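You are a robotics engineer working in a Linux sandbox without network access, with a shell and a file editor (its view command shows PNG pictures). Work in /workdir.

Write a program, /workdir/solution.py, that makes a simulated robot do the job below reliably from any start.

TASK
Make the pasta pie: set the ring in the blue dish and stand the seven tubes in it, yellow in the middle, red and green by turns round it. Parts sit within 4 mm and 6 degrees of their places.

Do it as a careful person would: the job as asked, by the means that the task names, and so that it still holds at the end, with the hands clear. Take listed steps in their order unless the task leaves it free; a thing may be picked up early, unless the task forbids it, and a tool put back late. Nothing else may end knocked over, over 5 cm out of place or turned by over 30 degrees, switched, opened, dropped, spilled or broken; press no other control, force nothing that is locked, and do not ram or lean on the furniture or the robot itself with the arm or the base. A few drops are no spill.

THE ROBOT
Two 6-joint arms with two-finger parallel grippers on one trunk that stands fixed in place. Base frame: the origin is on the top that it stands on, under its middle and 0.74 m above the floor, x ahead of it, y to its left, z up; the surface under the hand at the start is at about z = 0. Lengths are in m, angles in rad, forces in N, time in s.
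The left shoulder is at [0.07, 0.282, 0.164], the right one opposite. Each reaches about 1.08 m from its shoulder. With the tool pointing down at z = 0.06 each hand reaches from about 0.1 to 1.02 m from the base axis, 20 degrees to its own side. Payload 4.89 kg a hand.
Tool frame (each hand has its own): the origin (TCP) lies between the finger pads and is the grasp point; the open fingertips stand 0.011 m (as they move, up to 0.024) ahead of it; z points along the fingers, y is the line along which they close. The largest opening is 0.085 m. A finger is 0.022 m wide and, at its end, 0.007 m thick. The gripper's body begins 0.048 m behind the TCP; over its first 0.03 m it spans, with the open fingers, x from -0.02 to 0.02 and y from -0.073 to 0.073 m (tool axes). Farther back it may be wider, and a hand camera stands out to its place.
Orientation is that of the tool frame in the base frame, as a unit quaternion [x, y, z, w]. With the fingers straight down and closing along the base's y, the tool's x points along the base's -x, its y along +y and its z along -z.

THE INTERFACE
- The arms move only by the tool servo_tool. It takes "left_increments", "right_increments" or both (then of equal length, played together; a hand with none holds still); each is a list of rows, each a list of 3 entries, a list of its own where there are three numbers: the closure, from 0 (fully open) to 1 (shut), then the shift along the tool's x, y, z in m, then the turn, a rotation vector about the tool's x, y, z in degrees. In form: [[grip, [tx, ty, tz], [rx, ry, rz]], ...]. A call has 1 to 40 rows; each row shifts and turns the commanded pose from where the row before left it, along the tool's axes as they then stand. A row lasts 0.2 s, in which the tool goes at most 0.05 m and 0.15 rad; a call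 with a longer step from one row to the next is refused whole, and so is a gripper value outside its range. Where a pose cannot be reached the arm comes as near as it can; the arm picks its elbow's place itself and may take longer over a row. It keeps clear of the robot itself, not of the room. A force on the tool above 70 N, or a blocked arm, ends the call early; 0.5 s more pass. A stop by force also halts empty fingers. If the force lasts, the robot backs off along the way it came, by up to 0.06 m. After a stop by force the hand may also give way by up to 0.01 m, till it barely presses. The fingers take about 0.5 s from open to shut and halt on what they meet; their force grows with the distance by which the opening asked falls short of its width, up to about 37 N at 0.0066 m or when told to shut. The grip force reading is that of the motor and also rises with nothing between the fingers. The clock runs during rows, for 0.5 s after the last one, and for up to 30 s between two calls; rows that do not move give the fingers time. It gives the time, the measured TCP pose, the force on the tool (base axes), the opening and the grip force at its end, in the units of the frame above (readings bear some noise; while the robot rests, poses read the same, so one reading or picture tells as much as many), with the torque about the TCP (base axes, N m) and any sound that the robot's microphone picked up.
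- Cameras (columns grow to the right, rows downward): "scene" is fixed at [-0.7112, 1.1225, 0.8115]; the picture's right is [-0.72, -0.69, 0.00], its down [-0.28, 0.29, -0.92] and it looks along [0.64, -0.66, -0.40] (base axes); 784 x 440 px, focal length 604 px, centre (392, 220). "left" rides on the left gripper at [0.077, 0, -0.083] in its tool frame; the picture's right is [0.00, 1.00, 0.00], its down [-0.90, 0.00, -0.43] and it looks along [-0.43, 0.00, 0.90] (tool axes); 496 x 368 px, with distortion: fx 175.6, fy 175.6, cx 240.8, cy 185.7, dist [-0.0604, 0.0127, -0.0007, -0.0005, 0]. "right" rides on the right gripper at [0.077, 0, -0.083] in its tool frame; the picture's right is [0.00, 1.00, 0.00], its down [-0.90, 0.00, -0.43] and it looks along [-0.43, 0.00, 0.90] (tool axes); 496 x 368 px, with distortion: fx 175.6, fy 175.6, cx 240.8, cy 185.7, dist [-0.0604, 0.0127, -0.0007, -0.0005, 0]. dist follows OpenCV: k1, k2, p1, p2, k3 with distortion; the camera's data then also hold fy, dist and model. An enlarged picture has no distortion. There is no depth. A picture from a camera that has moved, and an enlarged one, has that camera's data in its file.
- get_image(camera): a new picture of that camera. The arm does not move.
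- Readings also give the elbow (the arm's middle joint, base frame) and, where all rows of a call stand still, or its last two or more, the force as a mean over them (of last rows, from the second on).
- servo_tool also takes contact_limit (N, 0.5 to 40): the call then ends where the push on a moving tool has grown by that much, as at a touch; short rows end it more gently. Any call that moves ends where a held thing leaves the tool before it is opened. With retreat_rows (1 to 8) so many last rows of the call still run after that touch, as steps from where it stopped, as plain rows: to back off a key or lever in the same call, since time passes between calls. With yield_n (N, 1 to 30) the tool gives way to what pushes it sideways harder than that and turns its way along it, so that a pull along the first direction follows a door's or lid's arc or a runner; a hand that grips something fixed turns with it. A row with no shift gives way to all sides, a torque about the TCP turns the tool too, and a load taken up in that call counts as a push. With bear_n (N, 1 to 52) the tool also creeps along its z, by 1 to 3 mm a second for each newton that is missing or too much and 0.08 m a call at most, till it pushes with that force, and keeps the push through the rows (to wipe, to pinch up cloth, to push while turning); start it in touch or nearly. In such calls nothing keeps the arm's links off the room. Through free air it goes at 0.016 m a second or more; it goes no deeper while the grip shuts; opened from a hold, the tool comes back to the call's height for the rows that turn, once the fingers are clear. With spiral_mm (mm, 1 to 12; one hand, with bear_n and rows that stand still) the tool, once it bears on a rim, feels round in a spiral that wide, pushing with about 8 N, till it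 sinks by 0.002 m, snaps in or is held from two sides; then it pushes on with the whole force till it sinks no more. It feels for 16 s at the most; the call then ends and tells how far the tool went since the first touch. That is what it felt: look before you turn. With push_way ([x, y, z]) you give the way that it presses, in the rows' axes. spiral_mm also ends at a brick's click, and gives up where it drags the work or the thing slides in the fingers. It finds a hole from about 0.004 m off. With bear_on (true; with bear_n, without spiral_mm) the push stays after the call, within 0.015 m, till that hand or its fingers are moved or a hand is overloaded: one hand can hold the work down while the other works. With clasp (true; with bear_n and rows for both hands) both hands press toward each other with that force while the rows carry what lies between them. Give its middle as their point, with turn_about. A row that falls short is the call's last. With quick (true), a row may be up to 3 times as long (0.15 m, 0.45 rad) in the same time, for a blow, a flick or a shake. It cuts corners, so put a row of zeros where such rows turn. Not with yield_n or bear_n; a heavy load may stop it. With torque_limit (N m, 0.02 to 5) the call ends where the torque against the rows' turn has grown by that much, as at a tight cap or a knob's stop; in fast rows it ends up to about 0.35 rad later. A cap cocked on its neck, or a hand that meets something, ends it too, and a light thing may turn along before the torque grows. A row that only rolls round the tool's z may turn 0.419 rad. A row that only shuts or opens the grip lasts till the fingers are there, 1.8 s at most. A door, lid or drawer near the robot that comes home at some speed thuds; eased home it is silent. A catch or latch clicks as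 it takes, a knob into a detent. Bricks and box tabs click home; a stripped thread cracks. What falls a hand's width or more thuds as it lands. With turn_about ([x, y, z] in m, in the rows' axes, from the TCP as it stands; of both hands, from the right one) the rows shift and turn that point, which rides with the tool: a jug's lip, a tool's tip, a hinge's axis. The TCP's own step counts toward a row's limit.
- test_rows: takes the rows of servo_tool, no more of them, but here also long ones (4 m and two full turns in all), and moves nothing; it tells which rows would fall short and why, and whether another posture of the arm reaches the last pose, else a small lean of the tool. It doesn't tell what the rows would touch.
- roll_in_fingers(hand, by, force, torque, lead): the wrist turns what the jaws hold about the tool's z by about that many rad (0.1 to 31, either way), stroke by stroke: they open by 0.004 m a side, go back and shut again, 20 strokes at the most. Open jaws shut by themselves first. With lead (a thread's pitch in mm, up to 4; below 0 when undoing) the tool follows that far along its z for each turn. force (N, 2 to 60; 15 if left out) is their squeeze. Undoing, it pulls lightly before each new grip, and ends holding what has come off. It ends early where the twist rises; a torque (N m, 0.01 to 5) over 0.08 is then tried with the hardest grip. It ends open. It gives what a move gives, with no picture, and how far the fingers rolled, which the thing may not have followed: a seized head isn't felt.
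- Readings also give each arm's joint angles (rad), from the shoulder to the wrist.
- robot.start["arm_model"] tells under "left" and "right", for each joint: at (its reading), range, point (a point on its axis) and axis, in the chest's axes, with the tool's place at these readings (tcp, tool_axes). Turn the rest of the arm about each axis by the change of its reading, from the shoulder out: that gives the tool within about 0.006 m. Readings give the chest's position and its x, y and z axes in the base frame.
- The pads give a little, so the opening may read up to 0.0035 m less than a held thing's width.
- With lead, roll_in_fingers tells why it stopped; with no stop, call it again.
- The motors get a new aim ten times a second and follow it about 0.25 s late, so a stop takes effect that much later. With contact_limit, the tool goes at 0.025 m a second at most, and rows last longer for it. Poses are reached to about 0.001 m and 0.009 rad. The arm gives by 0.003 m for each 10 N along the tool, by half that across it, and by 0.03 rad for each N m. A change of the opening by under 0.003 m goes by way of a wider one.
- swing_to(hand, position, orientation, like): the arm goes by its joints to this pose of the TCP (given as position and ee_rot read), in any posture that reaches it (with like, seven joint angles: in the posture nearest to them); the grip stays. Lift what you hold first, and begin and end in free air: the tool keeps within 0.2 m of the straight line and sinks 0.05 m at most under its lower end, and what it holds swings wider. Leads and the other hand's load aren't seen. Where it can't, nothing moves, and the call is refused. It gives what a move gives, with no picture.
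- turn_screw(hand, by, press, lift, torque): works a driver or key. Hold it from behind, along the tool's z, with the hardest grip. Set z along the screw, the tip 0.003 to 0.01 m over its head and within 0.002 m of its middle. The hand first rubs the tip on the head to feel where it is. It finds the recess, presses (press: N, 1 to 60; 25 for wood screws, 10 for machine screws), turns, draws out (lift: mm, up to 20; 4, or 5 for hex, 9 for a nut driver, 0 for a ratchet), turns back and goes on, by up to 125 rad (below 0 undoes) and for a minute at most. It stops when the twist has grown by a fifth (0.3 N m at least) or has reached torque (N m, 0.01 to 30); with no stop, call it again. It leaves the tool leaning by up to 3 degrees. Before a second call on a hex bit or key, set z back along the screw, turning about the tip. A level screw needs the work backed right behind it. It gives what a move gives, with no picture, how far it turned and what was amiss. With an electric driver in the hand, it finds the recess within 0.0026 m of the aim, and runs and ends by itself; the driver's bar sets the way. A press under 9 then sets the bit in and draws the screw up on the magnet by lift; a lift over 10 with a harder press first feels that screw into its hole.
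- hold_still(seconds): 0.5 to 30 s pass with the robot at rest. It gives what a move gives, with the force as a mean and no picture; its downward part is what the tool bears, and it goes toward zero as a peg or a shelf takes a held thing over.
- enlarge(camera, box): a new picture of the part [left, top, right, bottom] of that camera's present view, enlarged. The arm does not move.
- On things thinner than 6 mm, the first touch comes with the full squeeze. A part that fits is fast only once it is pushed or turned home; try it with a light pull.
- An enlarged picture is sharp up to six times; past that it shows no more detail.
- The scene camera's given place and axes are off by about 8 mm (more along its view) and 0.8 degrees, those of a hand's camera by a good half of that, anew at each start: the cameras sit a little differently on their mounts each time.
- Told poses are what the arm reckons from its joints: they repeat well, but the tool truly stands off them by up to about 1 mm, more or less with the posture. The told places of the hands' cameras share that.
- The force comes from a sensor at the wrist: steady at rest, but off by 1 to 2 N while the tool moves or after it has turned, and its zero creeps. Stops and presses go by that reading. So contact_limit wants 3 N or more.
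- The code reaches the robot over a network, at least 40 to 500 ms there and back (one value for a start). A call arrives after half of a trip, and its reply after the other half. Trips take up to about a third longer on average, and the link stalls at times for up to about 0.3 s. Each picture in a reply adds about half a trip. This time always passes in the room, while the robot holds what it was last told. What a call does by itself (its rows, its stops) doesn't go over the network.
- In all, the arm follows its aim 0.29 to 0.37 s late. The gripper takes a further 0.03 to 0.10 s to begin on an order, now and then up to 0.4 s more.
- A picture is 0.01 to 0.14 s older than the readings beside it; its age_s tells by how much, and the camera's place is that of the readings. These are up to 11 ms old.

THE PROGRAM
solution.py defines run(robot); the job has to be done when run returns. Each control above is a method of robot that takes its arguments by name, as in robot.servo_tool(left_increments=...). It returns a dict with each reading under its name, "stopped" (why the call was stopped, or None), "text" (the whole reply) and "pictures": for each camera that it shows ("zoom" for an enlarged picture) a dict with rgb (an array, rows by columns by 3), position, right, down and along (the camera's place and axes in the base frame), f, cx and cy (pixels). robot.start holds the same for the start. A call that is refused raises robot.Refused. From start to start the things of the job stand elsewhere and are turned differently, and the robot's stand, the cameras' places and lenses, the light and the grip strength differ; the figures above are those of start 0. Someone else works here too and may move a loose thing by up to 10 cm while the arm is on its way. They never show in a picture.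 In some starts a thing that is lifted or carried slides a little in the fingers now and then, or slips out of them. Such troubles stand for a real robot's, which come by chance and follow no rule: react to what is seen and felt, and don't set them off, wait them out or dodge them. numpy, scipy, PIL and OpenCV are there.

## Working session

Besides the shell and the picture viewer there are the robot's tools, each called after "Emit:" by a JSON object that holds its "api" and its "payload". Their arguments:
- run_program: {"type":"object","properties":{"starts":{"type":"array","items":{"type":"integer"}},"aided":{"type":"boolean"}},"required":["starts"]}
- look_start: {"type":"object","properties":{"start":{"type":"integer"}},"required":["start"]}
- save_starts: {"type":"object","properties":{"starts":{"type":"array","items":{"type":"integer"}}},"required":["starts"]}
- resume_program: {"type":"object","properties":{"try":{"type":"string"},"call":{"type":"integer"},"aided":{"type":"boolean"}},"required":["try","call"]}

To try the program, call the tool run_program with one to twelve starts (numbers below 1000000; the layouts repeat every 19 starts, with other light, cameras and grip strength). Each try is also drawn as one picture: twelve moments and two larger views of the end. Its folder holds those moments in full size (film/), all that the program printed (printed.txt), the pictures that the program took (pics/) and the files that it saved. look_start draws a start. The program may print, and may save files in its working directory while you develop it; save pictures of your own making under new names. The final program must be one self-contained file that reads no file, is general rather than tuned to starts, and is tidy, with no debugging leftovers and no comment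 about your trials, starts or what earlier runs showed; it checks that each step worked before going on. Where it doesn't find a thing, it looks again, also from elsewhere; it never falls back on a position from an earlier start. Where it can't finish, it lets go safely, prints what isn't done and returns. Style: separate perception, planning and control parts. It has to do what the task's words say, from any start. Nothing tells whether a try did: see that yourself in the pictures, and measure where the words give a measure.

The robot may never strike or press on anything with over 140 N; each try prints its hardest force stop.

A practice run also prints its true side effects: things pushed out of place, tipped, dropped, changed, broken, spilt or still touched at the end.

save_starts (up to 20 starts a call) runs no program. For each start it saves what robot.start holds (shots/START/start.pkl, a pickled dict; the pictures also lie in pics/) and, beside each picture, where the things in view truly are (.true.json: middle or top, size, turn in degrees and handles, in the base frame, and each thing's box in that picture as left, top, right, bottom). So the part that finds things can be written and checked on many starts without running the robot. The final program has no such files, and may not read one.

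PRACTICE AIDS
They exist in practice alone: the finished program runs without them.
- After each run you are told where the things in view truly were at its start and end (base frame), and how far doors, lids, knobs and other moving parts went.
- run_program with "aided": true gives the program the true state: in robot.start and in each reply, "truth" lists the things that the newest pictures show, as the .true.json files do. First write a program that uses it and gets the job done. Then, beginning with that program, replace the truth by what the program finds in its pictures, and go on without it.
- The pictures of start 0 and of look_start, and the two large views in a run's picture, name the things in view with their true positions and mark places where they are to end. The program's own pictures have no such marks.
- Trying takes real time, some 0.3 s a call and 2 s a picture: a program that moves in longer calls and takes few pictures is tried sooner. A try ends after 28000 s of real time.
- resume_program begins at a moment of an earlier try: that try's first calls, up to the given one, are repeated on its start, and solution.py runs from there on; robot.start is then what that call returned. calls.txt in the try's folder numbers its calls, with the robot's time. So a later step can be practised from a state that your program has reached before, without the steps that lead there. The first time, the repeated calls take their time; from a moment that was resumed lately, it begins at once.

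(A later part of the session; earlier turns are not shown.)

View /workdir/dev/mz.png

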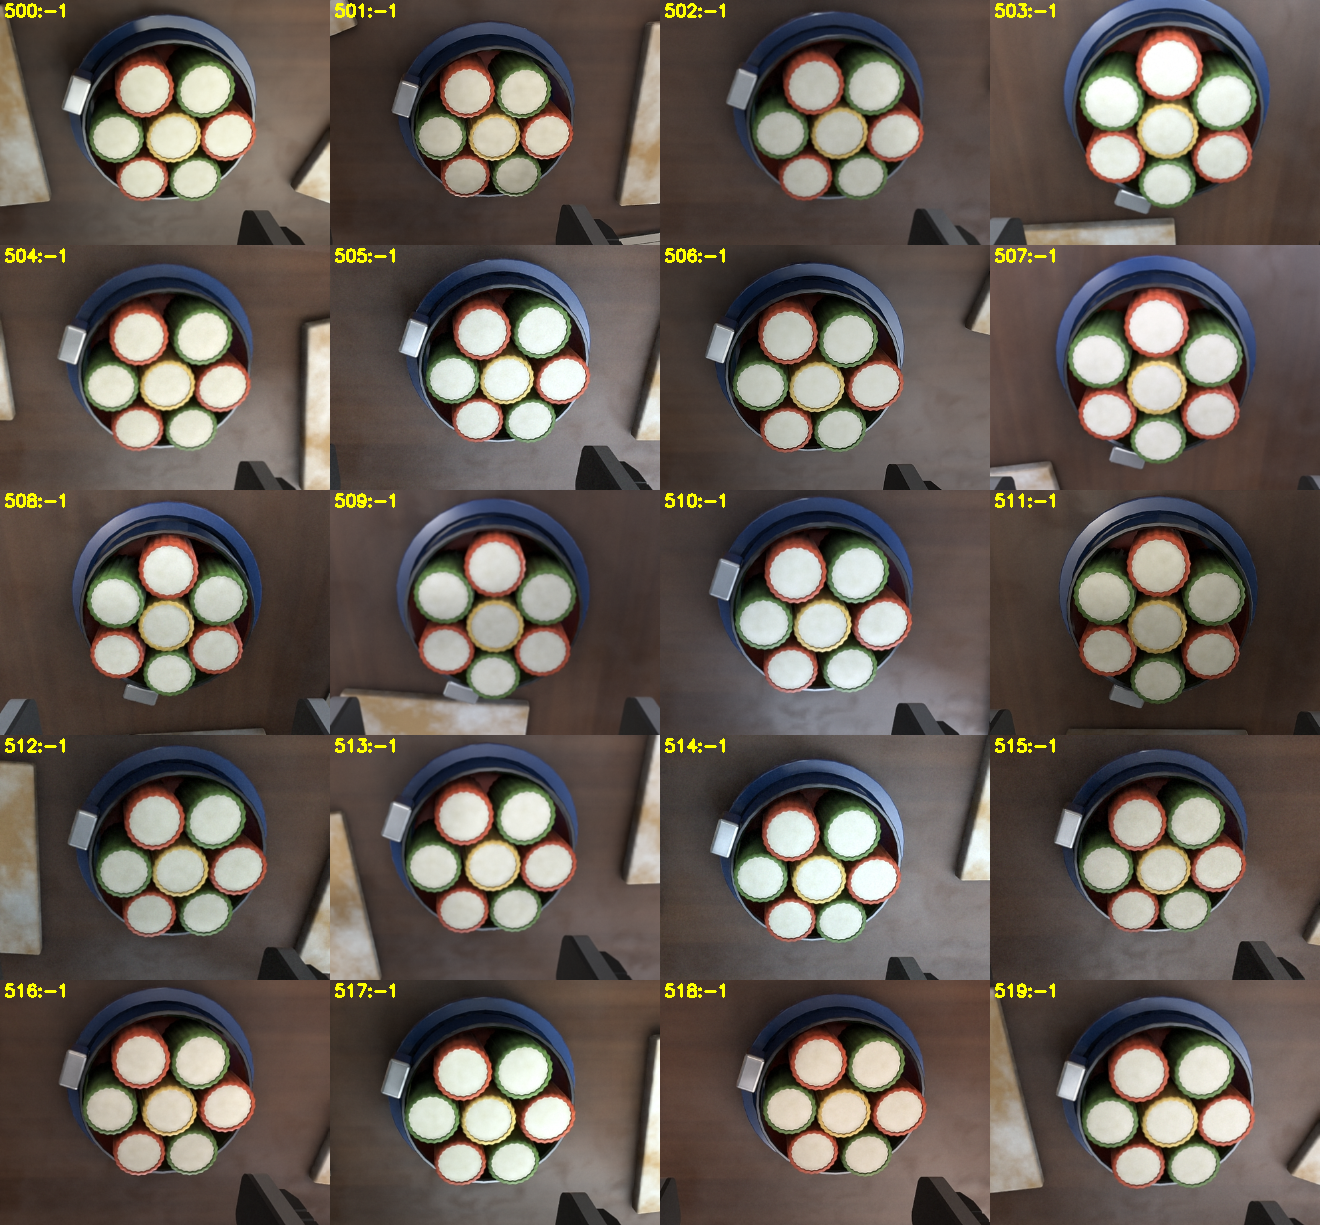

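View /workdir/runs/045_start512/film.png

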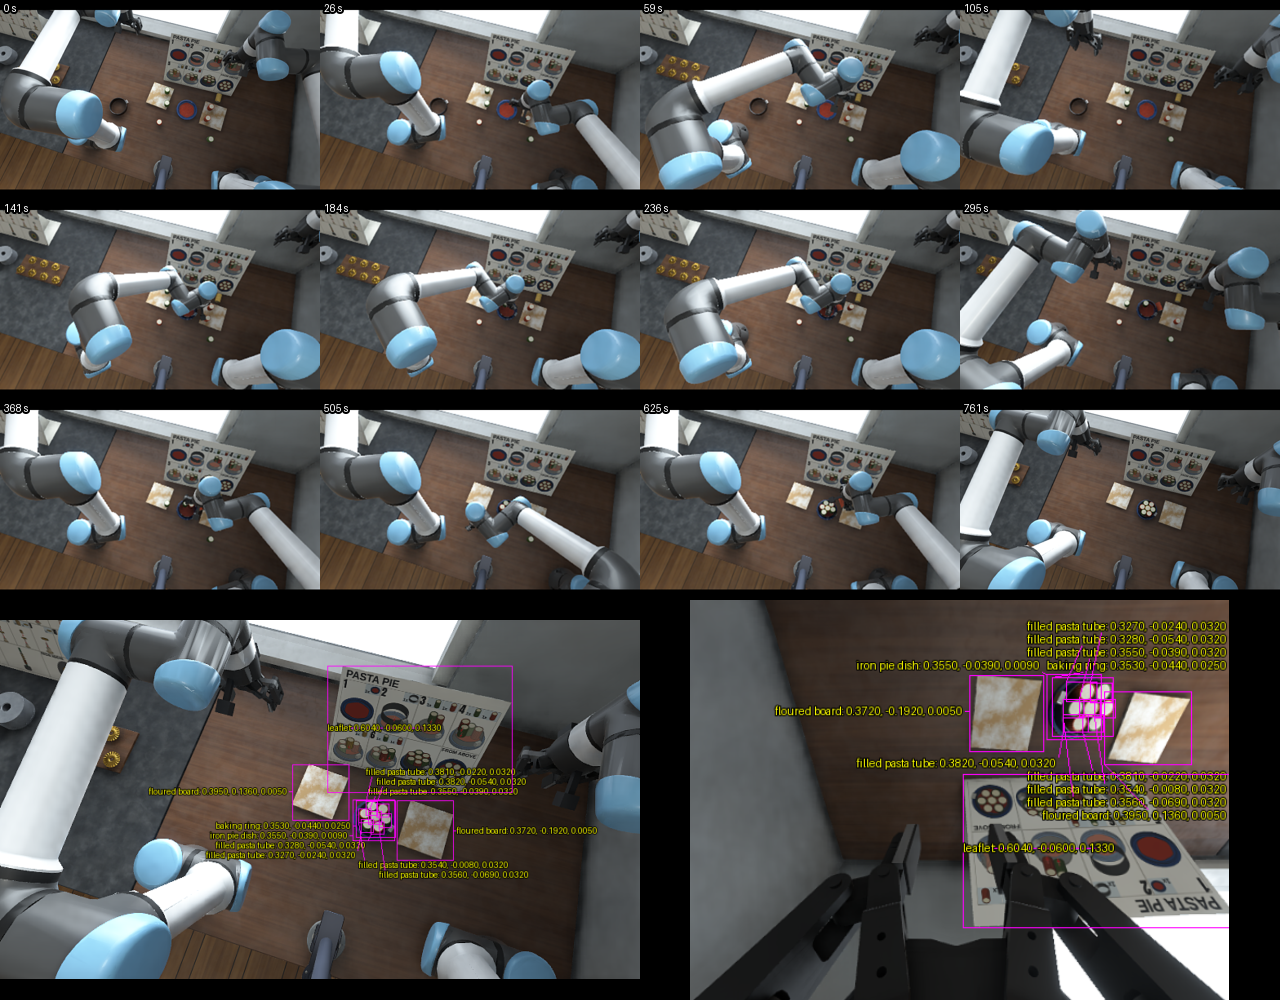

